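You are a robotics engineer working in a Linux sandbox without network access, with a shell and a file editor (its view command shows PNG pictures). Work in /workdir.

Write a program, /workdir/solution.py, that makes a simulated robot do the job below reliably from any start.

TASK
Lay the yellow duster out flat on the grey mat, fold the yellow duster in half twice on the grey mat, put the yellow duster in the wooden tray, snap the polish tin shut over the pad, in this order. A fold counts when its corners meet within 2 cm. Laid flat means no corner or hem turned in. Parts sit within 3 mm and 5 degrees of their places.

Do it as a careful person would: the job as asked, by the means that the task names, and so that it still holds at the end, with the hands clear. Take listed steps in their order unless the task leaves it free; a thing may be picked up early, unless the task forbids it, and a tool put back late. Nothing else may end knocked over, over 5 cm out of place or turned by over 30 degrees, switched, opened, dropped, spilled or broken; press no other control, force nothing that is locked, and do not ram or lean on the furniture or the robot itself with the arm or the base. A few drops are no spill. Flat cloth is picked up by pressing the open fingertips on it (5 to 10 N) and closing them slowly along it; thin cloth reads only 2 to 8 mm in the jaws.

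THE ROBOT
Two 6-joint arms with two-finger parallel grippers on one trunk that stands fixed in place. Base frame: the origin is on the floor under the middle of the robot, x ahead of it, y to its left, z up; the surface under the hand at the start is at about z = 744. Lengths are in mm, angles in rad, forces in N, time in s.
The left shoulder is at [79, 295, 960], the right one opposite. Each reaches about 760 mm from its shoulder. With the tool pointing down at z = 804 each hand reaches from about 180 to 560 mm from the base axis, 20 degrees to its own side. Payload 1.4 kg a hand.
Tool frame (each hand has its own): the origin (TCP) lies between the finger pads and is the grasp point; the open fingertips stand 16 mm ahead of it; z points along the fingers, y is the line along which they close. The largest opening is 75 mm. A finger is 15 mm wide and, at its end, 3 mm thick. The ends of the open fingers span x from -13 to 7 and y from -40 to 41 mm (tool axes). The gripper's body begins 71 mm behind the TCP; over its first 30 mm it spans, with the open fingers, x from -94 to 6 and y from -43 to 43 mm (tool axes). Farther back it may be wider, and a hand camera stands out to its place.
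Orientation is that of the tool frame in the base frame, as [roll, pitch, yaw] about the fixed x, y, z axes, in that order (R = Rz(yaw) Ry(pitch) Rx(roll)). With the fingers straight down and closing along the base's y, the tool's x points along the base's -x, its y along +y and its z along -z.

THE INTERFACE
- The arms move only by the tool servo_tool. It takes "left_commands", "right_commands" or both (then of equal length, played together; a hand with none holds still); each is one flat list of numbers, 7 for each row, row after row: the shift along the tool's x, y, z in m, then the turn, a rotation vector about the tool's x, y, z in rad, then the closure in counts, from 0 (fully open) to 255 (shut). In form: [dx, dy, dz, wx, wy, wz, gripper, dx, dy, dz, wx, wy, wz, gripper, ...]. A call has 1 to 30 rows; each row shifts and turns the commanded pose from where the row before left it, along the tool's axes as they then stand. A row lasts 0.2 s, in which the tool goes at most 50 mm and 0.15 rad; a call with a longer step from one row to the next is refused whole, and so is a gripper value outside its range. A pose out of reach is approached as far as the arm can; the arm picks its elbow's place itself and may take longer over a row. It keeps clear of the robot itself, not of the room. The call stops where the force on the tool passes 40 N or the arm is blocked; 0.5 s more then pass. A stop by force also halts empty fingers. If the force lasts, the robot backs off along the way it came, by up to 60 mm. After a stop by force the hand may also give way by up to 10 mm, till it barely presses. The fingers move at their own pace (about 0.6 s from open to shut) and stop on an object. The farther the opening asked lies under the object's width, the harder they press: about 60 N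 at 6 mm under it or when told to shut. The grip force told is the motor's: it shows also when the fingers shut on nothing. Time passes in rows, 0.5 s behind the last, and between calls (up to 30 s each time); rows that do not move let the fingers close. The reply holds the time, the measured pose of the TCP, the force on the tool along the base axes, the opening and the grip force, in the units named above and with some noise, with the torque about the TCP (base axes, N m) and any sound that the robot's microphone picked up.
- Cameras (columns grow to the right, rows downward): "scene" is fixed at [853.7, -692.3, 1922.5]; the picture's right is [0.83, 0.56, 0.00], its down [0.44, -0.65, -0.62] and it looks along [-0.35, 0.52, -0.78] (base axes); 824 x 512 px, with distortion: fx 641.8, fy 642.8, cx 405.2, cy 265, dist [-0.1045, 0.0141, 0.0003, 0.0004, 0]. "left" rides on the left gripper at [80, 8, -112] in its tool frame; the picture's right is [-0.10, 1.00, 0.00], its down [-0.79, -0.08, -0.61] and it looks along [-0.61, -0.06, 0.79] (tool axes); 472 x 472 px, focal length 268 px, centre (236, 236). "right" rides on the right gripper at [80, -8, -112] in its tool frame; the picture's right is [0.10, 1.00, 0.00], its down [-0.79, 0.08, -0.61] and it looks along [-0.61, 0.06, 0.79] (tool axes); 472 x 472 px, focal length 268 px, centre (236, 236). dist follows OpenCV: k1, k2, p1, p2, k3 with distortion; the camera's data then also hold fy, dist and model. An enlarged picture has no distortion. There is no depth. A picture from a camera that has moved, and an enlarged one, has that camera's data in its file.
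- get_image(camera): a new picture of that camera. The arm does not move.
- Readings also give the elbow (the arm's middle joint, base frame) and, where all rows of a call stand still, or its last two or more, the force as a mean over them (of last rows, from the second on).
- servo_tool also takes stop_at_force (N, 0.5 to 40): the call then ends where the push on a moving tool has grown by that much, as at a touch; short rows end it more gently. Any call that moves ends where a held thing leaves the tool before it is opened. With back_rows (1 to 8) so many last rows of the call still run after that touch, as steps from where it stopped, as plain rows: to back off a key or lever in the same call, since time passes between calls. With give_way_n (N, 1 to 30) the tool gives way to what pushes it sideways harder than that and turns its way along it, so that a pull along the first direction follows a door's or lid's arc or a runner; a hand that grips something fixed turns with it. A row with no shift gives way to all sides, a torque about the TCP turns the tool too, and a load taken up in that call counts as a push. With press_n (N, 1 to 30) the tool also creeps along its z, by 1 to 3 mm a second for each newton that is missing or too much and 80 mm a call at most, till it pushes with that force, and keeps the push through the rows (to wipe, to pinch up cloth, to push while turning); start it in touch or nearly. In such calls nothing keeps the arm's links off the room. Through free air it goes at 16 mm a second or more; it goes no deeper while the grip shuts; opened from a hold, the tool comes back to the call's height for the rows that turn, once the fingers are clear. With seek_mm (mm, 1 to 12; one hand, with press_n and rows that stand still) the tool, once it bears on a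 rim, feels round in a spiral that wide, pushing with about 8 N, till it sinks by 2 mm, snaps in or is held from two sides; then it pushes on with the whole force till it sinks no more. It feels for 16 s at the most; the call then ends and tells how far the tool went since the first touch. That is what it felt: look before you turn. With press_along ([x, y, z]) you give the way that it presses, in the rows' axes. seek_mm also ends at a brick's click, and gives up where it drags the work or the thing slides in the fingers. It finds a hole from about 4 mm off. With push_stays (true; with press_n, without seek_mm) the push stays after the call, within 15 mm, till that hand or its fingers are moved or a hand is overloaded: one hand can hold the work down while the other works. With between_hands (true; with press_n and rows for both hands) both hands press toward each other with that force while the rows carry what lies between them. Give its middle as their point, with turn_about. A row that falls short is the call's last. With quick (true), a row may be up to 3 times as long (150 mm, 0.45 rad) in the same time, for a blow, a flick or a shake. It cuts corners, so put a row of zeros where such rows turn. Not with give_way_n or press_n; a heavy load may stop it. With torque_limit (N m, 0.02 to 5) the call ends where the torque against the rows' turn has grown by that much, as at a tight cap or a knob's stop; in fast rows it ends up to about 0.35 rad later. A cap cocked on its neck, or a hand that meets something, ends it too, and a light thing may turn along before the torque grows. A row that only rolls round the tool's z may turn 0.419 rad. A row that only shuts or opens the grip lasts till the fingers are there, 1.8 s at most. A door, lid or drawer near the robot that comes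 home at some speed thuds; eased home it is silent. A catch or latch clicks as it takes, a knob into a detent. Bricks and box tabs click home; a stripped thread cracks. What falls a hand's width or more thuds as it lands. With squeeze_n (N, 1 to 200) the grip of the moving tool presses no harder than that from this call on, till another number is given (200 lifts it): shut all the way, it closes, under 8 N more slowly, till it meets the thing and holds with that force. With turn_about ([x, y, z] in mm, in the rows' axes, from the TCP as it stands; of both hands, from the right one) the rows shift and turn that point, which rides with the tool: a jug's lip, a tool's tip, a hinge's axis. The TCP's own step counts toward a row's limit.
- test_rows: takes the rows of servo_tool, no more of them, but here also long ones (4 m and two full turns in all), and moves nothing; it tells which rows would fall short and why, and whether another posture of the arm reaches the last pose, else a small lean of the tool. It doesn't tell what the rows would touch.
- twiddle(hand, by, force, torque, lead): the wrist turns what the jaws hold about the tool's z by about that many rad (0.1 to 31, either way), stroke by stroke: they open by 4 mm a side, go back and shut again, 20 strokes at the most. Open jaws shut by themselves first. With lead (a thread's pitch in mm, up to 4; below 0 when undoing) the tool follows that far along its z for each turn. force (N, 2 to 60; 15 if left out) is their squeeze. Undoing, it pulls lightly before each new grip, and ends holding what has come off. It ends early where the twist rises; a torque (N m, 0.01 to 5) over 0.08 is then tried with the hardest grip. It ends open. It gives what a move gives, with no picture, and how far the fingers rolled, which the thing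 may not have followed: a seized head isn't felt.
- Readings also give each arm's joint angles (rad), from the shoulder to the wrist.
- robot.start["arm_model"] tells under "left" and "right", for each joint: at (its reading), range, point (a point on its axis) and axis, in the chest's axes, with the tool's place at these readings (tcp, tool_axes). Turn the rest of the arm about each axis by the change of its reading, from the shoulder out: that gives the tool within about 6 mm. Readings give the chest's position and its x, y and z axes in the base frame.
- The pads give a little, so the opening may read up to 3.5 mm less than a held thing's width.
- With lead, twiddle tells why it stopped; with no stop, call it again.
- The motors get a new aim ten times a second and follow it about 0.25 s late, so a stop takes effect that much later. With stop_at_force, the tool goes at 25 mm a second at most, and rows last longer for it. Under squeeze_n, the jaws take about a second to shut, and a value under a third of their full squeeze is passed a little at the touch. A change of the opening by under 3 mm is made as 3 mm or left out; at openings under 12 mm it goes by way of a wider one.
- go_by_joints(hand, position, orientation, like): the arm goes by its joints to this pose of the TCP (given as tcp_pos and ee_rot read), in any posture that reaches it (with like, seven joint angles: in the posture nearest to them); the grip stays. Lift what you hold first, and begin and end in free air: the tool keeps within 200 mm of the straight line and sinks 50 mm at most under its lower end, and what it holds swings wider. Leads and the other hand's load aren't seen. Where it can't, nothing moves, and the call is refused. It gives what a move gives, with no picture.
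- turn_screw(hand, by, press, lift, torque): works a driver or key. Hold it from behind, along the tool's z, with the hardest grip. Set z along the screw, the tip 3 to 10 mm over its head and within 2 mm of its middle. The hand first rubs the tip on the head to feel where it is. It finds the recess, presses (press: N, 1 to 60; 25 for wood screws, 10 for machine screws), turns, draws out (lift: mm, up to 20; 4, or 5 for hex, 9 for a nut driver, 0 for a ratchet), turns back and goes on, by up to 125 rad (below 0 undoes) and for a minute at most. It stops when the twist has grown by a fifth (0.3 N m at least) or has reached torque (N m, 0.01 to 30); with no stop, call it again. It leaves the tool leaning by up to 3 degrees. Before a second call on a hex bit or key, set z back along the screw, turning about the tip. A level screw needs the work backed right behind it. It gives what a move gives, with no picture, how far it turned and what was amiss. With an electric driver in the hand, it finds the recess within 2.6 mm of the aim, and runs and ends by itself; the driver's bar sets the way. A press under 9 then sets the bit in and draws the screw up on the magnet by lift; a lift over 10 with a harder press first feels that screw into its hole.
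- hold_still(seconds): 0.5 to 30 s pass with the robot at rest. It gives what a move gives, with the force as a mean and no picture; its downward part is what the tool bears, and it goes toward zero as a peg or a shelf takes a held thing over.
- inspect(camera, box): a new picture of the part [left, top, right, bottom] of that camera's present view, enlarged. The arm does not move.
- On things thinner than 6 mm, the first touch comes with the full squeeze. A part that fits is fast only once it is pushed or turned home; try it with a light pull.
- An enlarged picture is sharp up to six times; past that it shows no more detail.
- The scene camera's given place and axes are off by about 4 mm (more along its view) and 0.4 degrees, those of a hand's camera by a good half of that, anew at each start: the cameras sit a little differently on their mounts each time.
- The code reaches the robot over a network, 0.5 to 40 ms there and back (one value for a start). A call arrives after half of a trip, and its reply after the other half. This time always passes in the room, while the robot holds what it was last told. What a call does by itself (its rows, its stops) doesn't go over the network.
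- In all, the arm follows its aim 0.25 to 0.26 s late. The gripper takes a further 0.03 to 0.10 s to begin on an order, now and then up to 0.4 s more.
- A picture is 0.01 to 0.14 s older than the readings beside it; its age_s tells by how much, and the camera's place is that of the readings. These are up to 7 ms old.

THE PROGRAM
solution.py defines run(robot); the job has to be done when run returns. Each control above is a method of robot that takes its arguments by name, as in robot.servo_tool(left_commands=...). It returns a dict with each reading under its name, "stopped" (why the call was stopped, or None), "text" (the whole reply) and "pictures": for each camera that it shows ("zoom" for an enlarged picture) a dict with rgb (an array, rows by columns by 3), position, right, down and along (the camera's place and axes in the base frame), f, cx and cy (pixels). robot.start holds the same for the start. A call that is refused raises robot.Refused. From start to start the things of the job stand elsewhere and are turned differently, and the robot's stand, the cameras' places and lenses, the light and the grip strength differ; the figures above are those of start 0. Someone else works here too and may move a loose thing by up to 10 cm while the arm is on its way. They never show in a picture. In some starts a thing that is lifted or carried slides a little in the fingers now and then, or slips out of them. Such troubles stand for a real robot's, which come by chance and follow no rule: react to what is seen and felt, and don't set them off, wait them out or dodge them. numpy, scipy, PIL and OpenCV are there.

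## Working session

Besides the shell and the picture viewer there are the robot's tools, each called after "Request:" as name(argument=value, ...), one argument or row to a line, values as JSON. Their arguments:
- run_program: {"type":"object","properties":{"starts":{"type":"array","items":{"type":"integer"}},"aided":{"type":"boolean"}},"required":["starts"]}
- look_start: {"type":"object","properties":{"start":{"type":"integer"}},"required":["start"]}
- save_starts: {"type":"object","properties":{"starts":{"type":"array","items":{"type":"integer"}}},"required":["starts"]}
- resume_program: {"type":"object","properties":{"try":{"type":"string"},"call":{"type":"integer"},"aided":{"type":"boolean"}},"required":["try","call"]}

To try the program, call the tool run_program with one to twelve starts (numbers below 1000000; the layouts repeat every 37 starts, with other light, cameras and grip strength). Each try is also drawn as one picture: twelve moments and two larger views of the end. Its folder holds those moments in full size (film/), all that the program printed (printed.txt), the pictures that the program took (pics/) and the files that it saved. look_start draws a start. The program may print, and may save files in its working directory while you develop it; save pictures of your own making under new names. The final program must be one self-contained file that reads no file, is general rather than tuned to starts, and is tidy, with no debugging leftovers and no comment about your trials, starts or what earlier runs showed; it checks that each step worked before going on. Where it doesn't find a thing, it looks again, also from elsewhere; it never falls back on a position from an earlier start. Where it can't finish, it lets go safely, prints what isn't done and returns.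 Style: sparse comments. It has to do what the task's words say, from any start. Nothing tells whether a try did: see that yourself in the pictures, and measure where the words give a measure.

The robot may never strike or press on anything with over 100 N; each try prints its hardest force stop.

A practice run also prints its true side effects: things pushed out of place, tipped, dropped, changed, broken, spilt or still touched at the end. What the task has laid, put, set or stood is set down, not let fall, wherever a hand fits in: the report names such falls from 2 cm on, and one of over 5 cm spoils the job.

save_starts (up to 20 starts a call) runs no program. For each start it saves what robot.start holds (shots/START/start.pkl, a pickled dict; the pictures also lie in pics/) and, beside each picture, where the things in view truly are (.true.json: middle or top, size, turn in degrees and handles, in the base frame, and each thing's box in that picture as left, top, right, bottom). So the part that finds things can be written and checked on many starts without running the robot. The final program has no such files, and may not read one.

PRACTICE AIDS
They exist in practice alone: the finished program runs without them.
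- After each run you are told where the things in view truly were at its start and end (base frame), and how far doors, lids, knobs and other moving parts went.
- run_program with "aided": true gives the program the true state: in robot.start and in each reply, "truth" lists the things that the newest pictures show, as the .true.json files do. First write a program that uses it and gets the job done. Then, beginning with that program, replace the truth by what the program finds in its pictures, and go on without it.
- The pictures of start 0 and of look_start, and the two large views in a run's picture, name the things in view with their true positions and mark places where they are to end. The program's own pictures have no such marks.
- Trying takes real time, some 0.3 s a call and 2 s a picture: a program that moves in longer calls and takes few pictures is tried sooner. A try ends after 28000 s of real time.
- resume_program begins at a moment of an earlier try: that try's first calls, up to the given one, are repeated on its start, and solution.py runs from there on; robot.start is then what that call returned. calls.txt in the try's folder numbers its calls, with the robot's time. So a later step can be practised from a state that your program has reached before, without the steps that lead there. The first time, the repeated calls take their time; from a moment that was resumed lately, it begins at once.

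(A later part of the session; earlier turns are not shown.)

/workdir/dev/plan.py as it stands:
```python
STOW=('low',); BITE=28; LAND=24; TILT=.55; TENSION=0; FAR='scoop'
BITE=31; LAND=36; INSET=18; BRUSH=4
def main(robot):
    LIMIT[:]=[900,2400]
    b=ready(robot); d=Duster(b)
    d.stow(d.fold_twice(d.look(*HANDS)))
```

View /workdir/view/a.jpg

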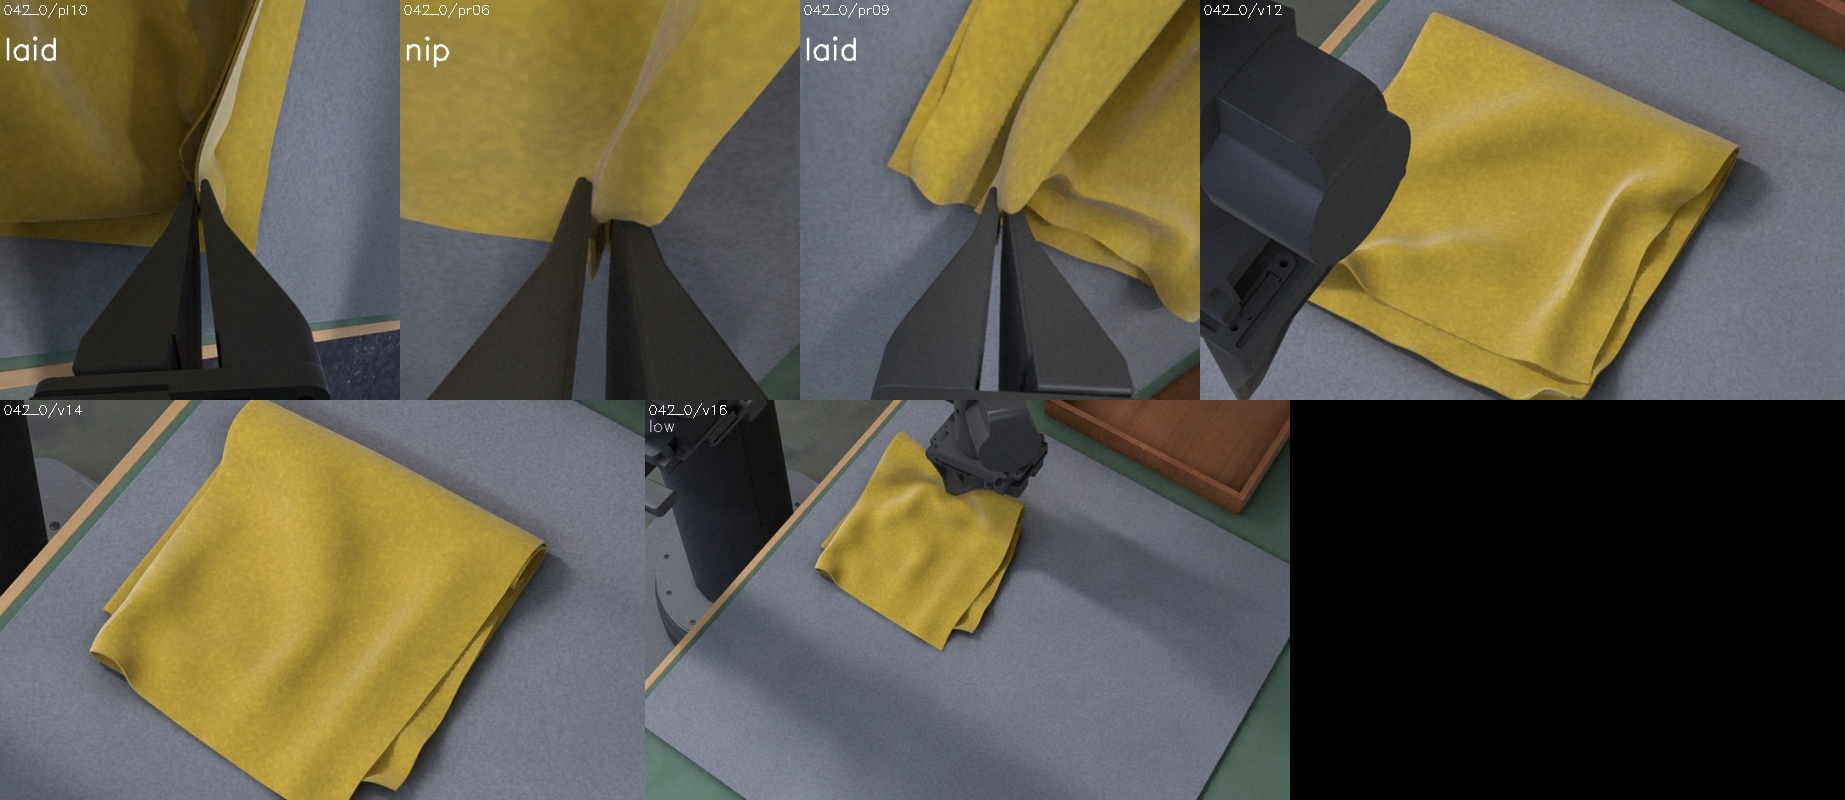

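```bash
cd /workdir; wc -l src/*.py dev/debug.py dev/plan.py dev/x9.py; cat dev/build.sh; cat dev/f2.sh; cat dev/x9.py; cat src/80_run.py; cat dev/debug.py
```

```text
  152 src/00_geometry.py
  198 src/10_camera.py
  186 src/20_rig.py
  147 src/30_outline.py
  108 src/40_bench.py
  207 src/50_hands.py
  344 src/60_duster.py
  190 src/70_tin.py
   29 src/80_run.py
  100 dev/debug.py
    6 dev/plan.py
    7 dev/x9.py
 1674 total
#!/bin/sh
cd /workdir; cat src/*.py dev/debug.py $@ > solution.py
python3 - >> solution.py <<'E'
import glob
C={}
for f in sorted(glob.glob('/workdir/runs/*/calib.txt')): C.update(eval(open(f).read()))
print('CALIB='+repr(C))
E
python3 -m py_compile solution.py
#!/bin/sh
cd /workdir; cat > dev/plan.py <<F
STOW=('low',); BITE=28; LAND=24; TILT=.55; TENSION=0; FAR='scoop'
$1
def main(robot):
    LIMIT[:]=[900,2400]
    b=ready(robot); d=Duster(b)
    d.stow(d.fold_twice(d.look(*HANDS)))
F
dev/build.sh dev/plan.py
ROUNDS,TIMES=6,1
def main(robot):
    LIMIT[:]=[900,2400]
    b=ready(robot)
    try: do_duster(b)
    except Setback as e: note('GAVE UP',e); b.park()
    do_tin(b)
# ---------------------------------------------------------------- the job

def tried(times, step, recover):
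    """Runs a step until it works."""
    for left in reversed(range(times)):
        try:
            return step()
        except Setback as setback:
            note('SETBACK', setback)
            recover()
            if not left:
                raise


def do_duster(bench):
    duster = Duster(bench)

    def whole():
        duster.stow(duster.fold_twice(duster.fold_once(duster.spread(ROUNDS))))

    tried(TIMES, whole, duster.hands.give_back)


def do_tin(bench):
    tin = Tin(bench)
    bench.park([RIGHT])
    tried(4, tin.put_pad, tin.give_back)
    tried(4, lambda: tin.press_home(*tin.put_lid()), tin.give_back)
    bench.park()
# ---- dev hooks
import time as _t, pickle as _p
np.set_printoptions(linewidth=220,suppress=True,precision=1)
_LOG=open('log.txt','w'); _S={'n':0,'truth':None,'img':0,'t0':_t.time(),'time':0}
def note(*a): print(*[round(x,2) if isinstance(x,float) else x for x in a],file=_LOG,flush=True)
LIMIT=[700,2400]
class Watchdog(BaseException): pass
class Spy:
    def __init__(s,r): s.r=r; s.start=r.start; s.Refused=r.Refused; _S['truth']=r.start.get('truth')
    def __getattr__(s,name):
        f=getattr(s.r,name)
        def call(**k):
            if _S['n']>LIMIT[0] or _t.time()-_S['t0']>LIMIT[1]: raise Watchdog()
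            t=_t.time(); r=f(**k); _S['n']+=1
            if r.get('truth'): _S['truth']=r['truth']
            if 'time_s' in r:
                _S['time']=r['time_s']
                extra=[l for l in r['text'].split('\n') if l and not l.startswith(('left_','right_','chest','time_s','left joints','right joints','taken'))]
                hs=[h for h in HANDS if h+'_commands' in k] or [k.get('hand','left')]
                note(f"  #{_S['n']} {name} t={r['time_s']} w={_t.time()-_S['t0']:.0f}",len(k.get(hs[0]+'_commands',[]))//7,{a:b for a,b in k.items() if 'commands' not in a and a!='press_along'} or '',*[f"{h[0]}{np.round(r[h+'_tcp_pos']).astype(int).tolist()} F{np.round(r[h+'_contact_force']).astype(int).tolist()} g{r[h+'_finger_gap']}" for h in hs],*extra)
            return r
        return call
def true(name):
    return next((x for x in (_S['truth'] or []) if x['name']==name and 'centre' in x),None)
def show(bench,o,marks=(),tag=''):
    g=Grid(Frame(bench.mat.world((0,40)),bench.mat.yaw+np.pi/2),350,1.4); L=g.level(MAT_Z+2)[::-1,:][::1,::-1][:, :]
    L=g.level(MAT_Z+2)[:,::-1]
    def px(p):
        q=(g.frame.local(p)-g.ticks[0])/g.cell; return (int(round(len(g.ticks)-1-q[0])),int(round(q[1])))
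    im=np.zeros(L.shape,np.float32); done=np.zeros(L.shape[:2],bool)
    for v in o.views[::-1]:
        c=np.dstack([v.sample(v.rgb[...,i],L) for i in (2,1,0)]); ok=(v.sample(~v.hidden|v.yellow(),L)>.5)&~done
        im[ok]=c[ok]; done|=ok
    im=np.ascontiguousarray(np.clip(np.nan_to_num(im)*1.3,0,255).astype(np.uint8))
    for p,s in zip(o.rim,o.sure): cv2.circle(im,px(p),0,(0,255,0) if s else (0,0,255))
    d=true('yellow duster'); _S['img']+=1; s=f"{_S['img']} #{_S['n']} t={_S['time']:.0f} A={o.area/SIDE**2:.2f}"
    if d:
        for i,c in enumerate(d['own_corners']):
            cv2.circle(im,px(c),3,(255,0,255),-1); cv2.putText(im,f'{i}:{c[2]-744:.0f}',px(c),0,.45,(255,255,255),1)
        note('VIEW',s,'corners',np.array(d['own_corners']).astype(int).tolist(),'open',d['lies_open'],'top',d['top_z']); s+=f" open={d['lies_open']}"
    else: note('VIEW',s)
    for h in HANDS: cv2.drawMarker(im,px(bench.rig.tip(h)),(255,255,0),cv2.MARKER_CROSS,10,1)
    for m in marks: cv2.drawMarker(im,px(m),(0,0,255),cv2.MARKER_TILTED_CROSS,10,1)
    cv2.putText(im,s+' '+tag,(4,im.shape[0]-8),0,.55,(255,255,255),1)
    cv2.imwrite(f"v{_S['img']:02d}.jpg",im)
    _p.dump(dict(rim=o.rim,sure=o.sure,mask=np.packbits(o.mask),shape=o.mask.shape,mat=(bench.mat.origin,bench.mat.yaw),truth=d),open(f"o{_S['img']:02d}.pkl",'wb'))
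def snap(b,name,hand=None):
    rig=b.rig; _S['img']+=1
    if hand: v=rig.look(hand)
    else:
        P=[rig.tip(h)+d for h in HANDS if b.hands.holds(h) for d in (vec(0,0,80),vec(0,0,-100))]+[at(b.bench.mat.world((x,y)),744) for x in (-200,100) for y in (220,-120)]
        v=rig.zoom_on(P)
    cv2.imwrite(f"v{_S['img']:02d}.jpg",cv2.putText(v.rgb[...,::-1].copy(),name,(4,40),0,.7,(255,255,255),1))
    d=true('yellow duster')
    if d: note('SNAP',_S['img'],name,'corners',np.array(d['own_corners']).astype(int).tolist(),'open',d['lies_open'],'top',d['top_z'],*[rig.tip(h) for h in HANDS])
def run(robot):
    import traceback
    try: main(Spy(robot))
    except (Exception,Watchdog): note(traceback.format_exc()); print(traceback.format_exc()[-600:])
def dump(views,tip,*a):
    d=true('yellow duster'); C=np.array(d['own_corners']) if d else np.zeros((0,3)); ims=[]
    for v in views:
        im=v.rgb[...,::-1].copy()
        cv2.drawMarker(im,tuple(int(x) for x in v.project(tip)),(0,0,255),cv2.MARKER_TILTED_CROSS,12,1)
        for i,c in enumerate(C): cv2.putText(im,str(i),tuple(int(x) for x in np.clip(v.project(c),-99,9999)),0,.6,(255,0,255),2)
        ims.append(cv2.resize(im,(int(im.shape[1]*472/im.shape[0]),472)))
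    _S['img']+=1; cv2.imwrite(f"v{_S['img']:02d}.jpg",np.hstack(ims))
    note('TIP',_S['img'],tip,*a,'corners',C.astype(int).tolist(),'err',C[C[:,2].argmin()]-tip if len(C) else '')
def ready(robot,cls=None):
    b=(cls or Bench)(robot); rig=b.rig; key=str(np.round(rig.scene.position,1).tolist())
    _r.seed(key+str(robot.start.get('time_s',0))+str(_t.time()))
    if key in CALIB and robot.start.get('time_s',0)>1:
        c=CALIB[key]; rig.errors={h:np.array(c[h]) for h in HANDS}; rig.scene_error=np.array(c['scene']); b.usual=dict(rig.errors); b.mat=Frame(*c['mat']); b.work=Frame((0,0),b.mat.yaw)
    else: b.find_mat(); b.calibrate()
    open('calib.txt','w').write(repr({key:dict({h:rig.errors[h].tolist() for h in HANDS},scene=rig.scene_error.tolist(),mat=(b.mat.origin.tolist(),b.mat.yaw),work=(b.work.origin.tolist(),b.work.yaw))}))
    return b
import random as _r
def variant(name,options):
    v=_r.choice(options); note('VARIANT',name,v); return v
def measure():
    d=true('yellow duster')
    if not d: return ''
    C=np.array(d['own_corners']); D=np.linalg.norm(C[:,None]-C,axis=2)+1e4*np.eye(4)
    return f"TRUE {C.astype(int).tolist()} pairs {np.sort(D,1)[:,0].round()} all {D[D<1e4].max():.0f} top {d['top_z']}"
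def keep(t,tag,view):
    _S['img']+=1
    _p.dump(dict(tag=tag,rgb=view.rgb,position=view.position,axes=view.axes,focal=view.focal,centre=view.centre,dist=view.dist,hidden=view.hidden,truth=_S['truth'],pose=t.rig.pose(LEFT),gap=t.rig.gap(LEFT),mat=t.bench.mat.origin),open(f"k{_S['img']:02d}.pkl",'wb'))
    cv2.imwrite(f"k{_S['img']:02d}.jpg",view.rgb[...,::-1])
def fault(s): note('FAULT',s)
def peek(rig,hand,tag,point=None,half=75):
    tip,R=rig.pose(hand); p=tip if point is None else point
    eye=vec(80,8 if hand==LEFT else -8,-112)-TIP; s=1 if hand==LEFT else -1
    ax=np.array([[-.1*s,1,0],[-.79,-.08*s,-.61],[-.61,-.06*s,.79]]); l=ax@((p-tip)@R-eye); c=236+268*l[:2]/l[2]
    c=np.clip(c,half,472-half)
    im=rig.picture(hand,[c[0]-half,c[1]-half,c[0]+half,c[1]+half])['rgb'][...,::-1].copy(); _S['img']+=1
    cv2.imwrite(f"p{hand[0]}{_S['img']:02d}.jpg",cv2.putText(im,tag,(4,70),0,1.2,(255,255,255),2))
    note('PEEK',_S['img'],hand,tag,tip,rig.gap(hand),rig.force(hand),measure())
def closeup(b,o):
    v=b.rig.zoom_on([at(p,750) for p in o.rim[::5]]); _S['img']+=1
    cv2.imwrite(f"v{_S['img']:02d}.jpg",v.rgb[...,::-1]); note('SNAP',_S['img'],'closeup')
```

```bash
cd /workdir; cat src/60_duster.py
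```

```text
# ---------------------------------------------------------------- the duster

NEAR_EDGE, RIGHT_EDGE, FAR_EDGE, LEFT_EDGE = range(4)
TRAY_SIDE, TRAY_INSIDE, TRAY_RIM = 240.0, 226.0, 770.0
SIDEWAYS = {LEFT: 1, RIGHT: -1}


class Duster:
    """Spreading, folding and stowing the duster. Places are in the work frame, which is square with the mat."""

    def __init__(self, bench):
        self.bench, self.rig, self.hands = bench, bench.rig, Hands(bench)
        self.mat_x, self.mat_y = bench.work.local(bench.mat.origin)
        self.near = self.mat_x - MAT_HALF[0]
        self.front = np.clip(290, self.near + 12, self.near + 110)
        self.middle = np.clip(0, self.mat_y - 58, self.mat_y + 58)
        self.chance = np.random.default_rng(0)

    def look(self, *cameras):
        bench = self.bench
        result = Outline(bench.mat, [bench.scene_view() if camera == SCENE else bench.sighted(camera) for camera in cameras])
        show(self.bench, result)
        return result

    def survey(self, x=150):
        spots = {hand: self.bench.work.world((self.front + x, self.middle + 110 * side)) for hand, side in SIDEWAYS.items()}
        self.rig.go({hand: self.bench.overlook(hand, spot) for hand, spot in spots.items()}, rest=1)
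        return self.look(SCENE, *HANDS)

    def approach(self, poses, outline, height=70):
        """Hovers over the poses and makes sure that the duster still lies as it did."""
        if not poses:
            raise Setback('the duster is out of reach')
        self.hands.hover(poses, height)
        close = self.look(SCENE, *poses)
        if close.strayed(outline) > 12:
            raise Setback('the duster has been moved')
        return close

    def corners_seen(self, camera, *guesses):
        """These corners as the camera sees them now."""
        points = [tip.point for tip in self.look(camera).tips() if tip.angle < 2.1]
        return [min(points + [guess], key=lambda point: 18 if point is guess else norm(point - guess)) for guess in guesses]

    def stance(self, span):
        """The hands side by side, each turned as the line between them is."""
        rig, work = self.rig, self.bench.work
        turned = wrap(work.yaw + np.pi / 2 - heading(rig.tip(LEFT) - rig.tip(RIGHT)))
        return {hand: (vec(0, side * span / 2), tool(np.clip(attitude(hand, *rig.pose(hand))[2] + turned, -1.6, 1.6)))
                for hand, side in SIDEWAYS.items()}

    def square_stance(self, span):
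        """The hands side by side, closing across the line between them."""
        rig, yaw = self.rig, self.bench.work.yaw
        return {hand: (vec(0, side * span / 2), tool(yaw + np.pi / 2 * np.sign(wrap(attitude(hand, *rig.pose(hand))[2] - yaw))))
                for hand, side in SIDEWAYS.items()}

    # spreading

    def spread(self, rounds):
        """Hangs the duster from its nearest tips and trails it over the mat until a whole hem shows, then lays it out."""
        lays, fetched = 0, False
        for count in range(rounds):
            outline = self.survey()
            if self.lies_flat(outline):
                return outline
            tips = [tip for tip in outline.tips() if self.bench.on_mat(tip.point + 15 * tip.inward, (4, 6))]
            hem = self.near_hem(outline, tips) if lays < 2 else None
            lays = lays + 1 if hem else 0
            try:
                if hem:
                    self.lay_out(hem, outline)
                    continue
                pair = self.choose_pair(outline, tips, 0.03 * max(count - 4, 0), 0 if fetched else 1.75)
                fetched = pair is None
                if pair:
                    self.trail(pair, outline)
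                else:
                    self.fetch(outline, tips, high=count > 0)
            except Setback as setback:
                note('SETBACK', setback)
                self.hands.give_back()
        raise Setback('the duster does not lie flat')

    def lies_flat(self, outline):
        shape = Rectangle(outline, self.bench.work)
        note('SURVEY', 'lengths', shape.lengths, 'dent', float(shape.dent), 'area', float(outline.area / SIDE ** 2), 'yaw', shape.yaw * 57.3, measure())
        return shape.dent < 8 and shape.misfit(SIDE, SIDE) < 11 and self.bench.on_mat(shape.corners, -4)

    def near_hem(self, outline, tips):
        """Each hand's corner, if a whole hem lies straight on the near side."""
        work = self.bench.work
        for left, right in itertools.permutations([tip for tip in tips if tip.quality > 0.6 and tip.blunt < 7], 2):
            line = right.point - left.point
            hem = Frame(left.point, heading(line))
            along, back = hem.local(outline.rim).T
            front = (along > 20) & (along < norm(line) - 20) & (back < 60)
            if abs(norm(line) - SIDE + 6) < 22 and hem.y @ work.x > 0.8 and front.any() and abs(back[front]).max() < 22:
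                return {LEFT: left.point, RIGHT: right.point}
        return None

    def lay_out(self, corners, outline):
        """Flings the duster out by its near corners and draws it onto the mat."""
        hands, front, y = self.hands, self.front, self.middle
        note('LAY out')
        hem = Frame(corners[LEFT], heading(corners[RIGHT] - corners[LEFT]))
        self.approach(hands.poses_for({hand: hem_pinch(corners[hand], side * hem.x, hem.y)
                                       for hand, side in SIDEWAYS.items()}), outline)
        for hand, side in SIDEWAYS.items():
            hands.grasp(hand, lambda _: hem_pinch(*self.corners_seen(hand, corners[hand]), side * hem.x, hem.y))
        hands.lift(HANDS, 60)
        stance = self.square_stance(SIDE - 2 * HEM_INSET + 13)
        hands.carry(stance, [(500, y, 365)], rest=3)
        snap(self, 'taut')
        fling = ((590, 370), (675, 370), (715, 355), (680, 285), (600, 195), (front + 190, 130))
        hands.carry(stance, [(x, y, height) for x, height in fling], quick=True)
        hands.carry(stance, [(front + HEM_BITE + x, y, height) for x, height in ((26, 50), (-4, 22), (8, 6))], step=40)
        hands.smooth_out()

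    def choose_pair(self, outline, tips, whim, least):
        """The two tips that most likely are neighbouring corners and that the hands can take together."""
        ahead = outline.rim @ self.bench.work.x

        def worth(tip):
            x = tip.point @ self.bench.work.x
            return tip.quality + min(ahead.max() - x, 220) / 400 + 0.3 * (x < ahead.min() + 25) * (tip.angle < 2.3)

        def merit(left, right):
            return (worth(left) + worth(right) + 0.7 * (left.link(right) + right.link(left))
                    + np.interp(norm(left.point - right.point), (170, 340, 420), (0, 0.3, -0.2)) + self.chance.normal(0, whim))

        def uncrossed(left, right):
            forward, aside = left.point - right.point
            return np.hypot(forward, aside) > 170 and aside > (60 if forward < 0 else -0.15 * forward)

        pairs = [(merit(*pair), *pair) for pair in itertools.permutations(tips, 2) if uncrossed(*pair)]
        for score, left, right in sorted(pairs, key=lambda pair: -pair[0])[:20]:
            for others in ((right.point, left.point), (None, None)):
                choice = dict(zip(HANDS, zip((left, right), others)))
                if score > least and self.hands.poses_for({hand: tip_pinch(*aim) for hand, aim in choice.items()}):
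                    note('LAY pair', round(score, 2), left.point, right.point, 'q', float(left.quality), float(right.quality), 'links', float(left.link(right)), float(right.link(left)), others[0] is not None)
                    return choice
        return None

    def take_tips(self, choice, outline):
        """Pinches each hand's (tip, other point) where a close look shows it."""
        close = self.approach(self.hands.poses_for({hand: tip_pinch(*aim) for hand, aim in choice.items()}), outline)
        for hand, (tip, other) in choice.items():
            def aim(attempt):
                tips = (self.look(SCENE, hand) if attempt else close).tips()
                seen = min(tips + [tip], key=lambda found: norm(found.point - tip.point) + 25 * (found is tip))
                seen.quality = tip.quality
                pinch = tip_pinch(seen, other if attempt < 2 else None)
                return pinch if self.hands.pose_for(hand, pinch) else tip_pinch(tip, other)

            self.hands.grasp(hand, aim)
        self.hands.lift(choice, 70)

    def trail(self, choice, outline):
        """Hangs the duster from two tips and draws it away over the mat, so that its free corners lie nearest."""
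        hands = self.hands
        self.take_tips(choice, outline)
        span = hands.span()
        hands.carry(self.stance(span - 5), [(480, min(self.middle - 25, self.mat_y + 215 - span / 2), 380)])
        span = hands.stretch(430)
        stance = self.stance(span)
        snap(self, 'taut')
        y, hem = min(self.middle - 25, self.mat_y + 205 - span / 2), max(self.front + 25, 345)
        stops = ((-90, 385), (-75, 335), (135, 255), (10, 205), (225, 90), (200, 14))
        hands.carry(stance, [(hem + x, y, height) for x, height in stops])
        hands.let_go(HANDS)

    def fetch(self, outline, tips, high):
        """Draws the duster across the mat by one tip, to where both hands can get at it."""
        rig, hands, work = self.rig, self.hands, self.bench.work
        goal = work.world((max(self.front, 330) + 130, self.middle - 20))
        way = unit(goal - outline.centre) if norm(goal - outline.centre) > 40 else -work.y
        aims = [(hand, tip) for tip in tips or outline.tips() for hand in HANDS if hands.pose_for(hand, tip_pinch(tip))]
        if not aims:
            raise Setback('the duster is out of reach')
        if high:
            hand, tip = max(aims, key=lambda aim: aim[1].quality + 0.2 * (aim[0] == RIGHT) + self.chance.normal(0, 0.1))
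        else:
            hand, tip = max(aims, key=lambda aim: aim[1].point @ way + 60 * ((aim[0] == RIGHT) == (way[1] < 0)))
        note('FETCH', hand, high, tip.point)
        self.bench.park(set(HANDS) - {hand})
        self.take_tips({hand: (tip, None)}, outline)
        if high:
            x, side = max(self.front + 50, 350), -SIDEWAYS[hand]
            stops = [(x + 60, 0, 400), (x, 150, 400), (x + 50, -40, 200), (x + 130, -190, 70), (x + 140, -200, 12)]
            hands.carry({hand: (vec(0, 0), tool(0))}, [(x, self.mat_y + side * y, height) for x, y, height in stops])
        else:
            end = self.bench.mat.local(rig.tip(hand)[:2] + goal - outline.centre + 80 * way)
            end = self.bench.mat.world(np.clip(end, -190, 190))
            end[0] = np.clip(end[0], 340, 580)
            rig.go({hand: [(at(end, MAT_Z + height), None, None) for height in (70, 12)]})
        hands.let_go([hand])

    # folding

    def fold_once(self, outline):
        """Lifts the duster by the middles of its sides and trails both halves away from the crease."""
        hands, work = self.hands, self.bench.work
        flat = Rectangle(outline, work)
        sides = {LEFT: flat.corners[[0, 3]], RIGHT: flat.corners[[1, 2]]}

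        def pinch(hand, near, far):
            out = unit(near - far)
            return even_pinch((near + far) / 2 + SIDEWAYS[hand] * 12 * across(out), out)

        self.approach(hands.poses_for({hand: pinch(hand, *sides[hand]) for hand in HANDS}), outline, 140)
        for hand in HANDS:
            hands.grasp(hand, lambda _: pinch(hand, *self.corners_seen(hand, *sides[hand])))
        hands.lift(HANDS, 200)
        stance = self.square_stance(SIDE - 2 * 12 + 5)
        crease, y = max(self.near + 16, 340), np.clip(-145, self.mat_y - 62, self.mat_y + 62)
        hands.carry(stance, [(crease + 280, y, 200)], rest=3)
        snap(self, 'half')
        stops = [(265, 160), (205, 130), (60, 40), (30, 16), (16, 7)]
        hands.carry(stance, [(crease + x, y, height) for x, height in stops], step=36)
        hands.let_go(HANDS, 30, 14)
        outline = self.survey(crease + 85 - self.front)
        strip = Rectangle(outline, work)
        note('STRIP', 'lengths', strip.lengths, 'dent', float(strip.dent), 'flat was', flat.lengths, measure())
        if strip.dent > 14 or abs(strip.lengths - [flat.width, flat.depth / 2] * 2).max() > 14:
            fault('the first fold is not neat')
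        return outline

    def fold_twice(self, outline):
        """Takes the strip's left corners, draws it toward them and lays them on its right corners."""
        rig, hands, work = self.rig, self.hands, self.bench.work
        strip = Rectangle(outline, work)
        frame = Frame((0, 0), strip.yaw)

        def pinch(hand, corner):
            inner, facing, out = {LEFT: ((18, -23), -2.5, 2.21), RIGHT: ((-INSET, -BITE), 0.15, 1.72)}[hand]
            return Pinch(corner + frame.world(inner), toward(strip.yaw + out), BITE + 10, play=0.2 if hand == LEFT else 0.05, facing=strip.yaw + facing, thickness=2)

        def held(*attitudes):
            return {hand: from_attitude(vec(*work.world((x, y)), work.yaw + azimuth)) for hand, (x, y, azimuth) in zip(HANDS, attitudes)}

        def carry(tips, attitudes, stops):
            hands.carry({hand: (work.local(tips[hand]), attitudes[hand]) for hand in tips}, stops, step=36, rest=2)

        raised, low = held((-0.5, -0.56, -2.3), (0.5, -0.1, 0.4)), held((-0.45, -0.4, -2.75), (0.2, 0, 0.45))
        rig.go({RIGHT: (at(work.world(work.local(strip.centre) + [0, -150]), MAT_Z + 260), tool(work.yaw), None)})
        for hand, index in zip(HANDS, (0, 3)):
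            self.approach(hands.poses_for({hand: pinch(hand, strip.corners[index])}), outline, 75)
            hands.grasp(hand, lambda _: pinch(hand, self.look(SCENE, hand).corner(strip.corners[index], strip.inward(index))))
            if hand == RIGHT: peek(rig, hand, 'nip')
            if hand == LEFT:
                rig.go({LEFT: (rig.tip(LEFT) + 10 * UP, raised[LEFT], None)})
        note('CLEAR', clearance({hand: rig.pose(hand) for hand in HANDS}))
        tips = {hand: rig.tip(hand)[:2] for hand in HANDS}
        drag = min(self.mat_y + 240, 30) - work.local(strip.centre)[1]
        carry(tips, raised, [(0, -5, 70), (0, drag - 133, 220), (0, drag - 150, 165)])
        note('CLEAR', clearance({hand: rig.pose(hand) for hand in HANDS}))
        guesses = strip.corners[[1, 2]] + drag * work.y
        seen = self.look(SCENE)
        ends = [seen.corner(guess, strip.inward(index), 40) for guess, index in zip(guesses, (1, 2))]
        note('ENDS guessed', guesses.ravel(), 'seen', np.ravel(ends), measure())
        tips = {hand: end + frame.world(inset) for hand, end, inset in zip(HANDS, ends, ((10, LAND - 8), (-INSET, LAND)))}
        carry(tips, low, [(0, 125, 115), (0, 75, 60)])
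        shift = self.look(RIGHT).corner(ends[1], strip.inward(2)) - ends[1]
        note('ENDS shift', shift, measure())
        tips = {hand: tip + shift for hand, tip in tips.items()}
        carry(tips, low, [(0, 45, 26), (0, 0, 15)])
        rig.settle({hand: (at(tips[hand], MAT_Z + 14), None, None) for hand in HANDS})
        peek(rig, RIGHT, 'laid', half=130)
        peek(rig, LEFT, 'laid', half=130)
        rig.move({hand: [(rig.tip(hand) - at(10 * frame.y, -2), None, closure(22)),
                         (rig.tip(hand) - at(30 * frame.y, -8), None, None)] for hand in HANDS}, rows=3)
        hands.withdraw(HANDS)
        hem = np.mean(ends, 0) + shift
        rig.go({LEFT: PARKED[LEFT], RIGHT: (at(hem - 150 * frame.y, MAT_Z + 200), tool(strip.yaw + 1.57, 0.2), closure(60))})
        closeup(self, self.look(SCENE)); note('BEFORE wipe', measure())
        self.brush(hem + 20 * frame.x + 80 * frame.y, -100 * frame.y)
        self.bench.park([RIGHT])
        rig.go({LEFT: self.bench.overlook(LEFT, hem + 90 * work.y, 360)}, rest=1)
        outline = self.look(LEFT)
        pack = Rectangle(outline, work)
        note('PACK', 'lengths', pack.lengths, 'dent', float(pack.dent), 'strip was', strip.lengths, measure())
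        closeup(self, outline)
        if pack.dent > 16 or abs(pack.lengths - [strip.width / 2, strip.depth] * 2).max() > 16:
            fault('the second fold is not neat')
        return outline

    def brush(self, start, way):
        """Strokes just over the folded duster with the right fingertips, to turn out a hem that has curled back."""
        rig, R = self.rig, tool(heading(-way), 0.25)
        rig.go({RIGHT: [(at(start, MAT_Z + height), R, closure(60)) for height in (70, 16)]})
        level = self.bench.touch(RIGHT) + BRUSH
        rig.settle({RIGHT: (at(start, level), R, None)})
        for share in (0.33, 0.67, 1):
            rig.move({RIGHT: (at(start + share * way, level), R, None)}, step=20)
            note('   brush', rig.tip(RIGHT), rig.force(RIGHT), float(level))
        self.hands.withdraw([RIGHT])

    # stowing

    def find_tray(self):
        bench, rig = self.bench, self.rig
        for spot in ((0, 400), (-60, 330), (40, 470)):
            rig.go({LEFT: bench.overlook(LEFT, bench.mat.world(spot), 440)}, rest=1)
            tray = self.tray_in([bench.sighted(LEFT), bench.scene_view()])
            if tray:
                return tray
        raise Setback('the wooden tray is not in sight')

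    def tray_in(self, views):
        """The tray's frame, or None."""
        try:
            outline = Outline(Frame(self.bench.mat.world((0, 300)), self.bench.mat.yaw), views, View.wooden, TRAY_RIM - 3, 3)
        except Setback:
            return None
        shape = Rectangle(outline, self.bench.work)
        note('TRAY', shape.centre, shape.lengths, float(shape.dent), true('wooden tray'))
        return Frame(shape.centre, shape.yaw) if shape.misfit(TRAY_SIDE, TRAY_SIDE) < 25 else None

    def stow(self, outline):
        """Takes the folded duster by its crease and trails it over the tray's rim."""
        rig, hands, bench = self.rig, self.hands, self.bench
        pack = Rectangle(outline, bench.work)
        tray = self.find_tray()
        middle, along = pack.middle(LEFT_EDGE)
        pinch = Pinch(middle + 34 * across(along), -across(along), 46, thickness=4)
        self.approach(hands.poses_for({LEFT: pinch}), outline)
        hands.grasp(LEFT, lambda _: pinch)
        how = variant('stow', STOW) #dev
        hands.lift([LEFT], 50)
        snap(self, how)
        tray = self.tray_in([bench.scene_view()]) or tray
        stops = {'low': [(-165, 55), (-120, 75), (55, 75), (72, 12)], 'mid': [(-165, 110), (-120, 120), (35, 110), (62, 50), (72, 12)],
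                 'hang': [(-165, 215), (-100, 215), (-75, 165), (20, 90), (58, 40), (72, 12)]}[how]
        rig.go({LEFT: [(at(tray.world((0, y)), MAT_Z + height), tool(tray.yaw), None) for y, height in stops]}, step=30)
        hands.confirm([LEFT])
        hands.let_go([LEFT], 30, 8)
        rig.go({LEFT: bench.overlook(LEFT, tray.origin, 380)}, rest=1)
        outline = self.look(LEFT)
        tray = self.tray_in(outline.views) or tray
        pack = Rectangle(outline, tray)
        note('STOWED', 'lengths', pack.lengths, 'dent', float(pack.dent), 'reach', tray.local(outline.rim).min(0), tray.local(outline.rim).max(0), measure())
```

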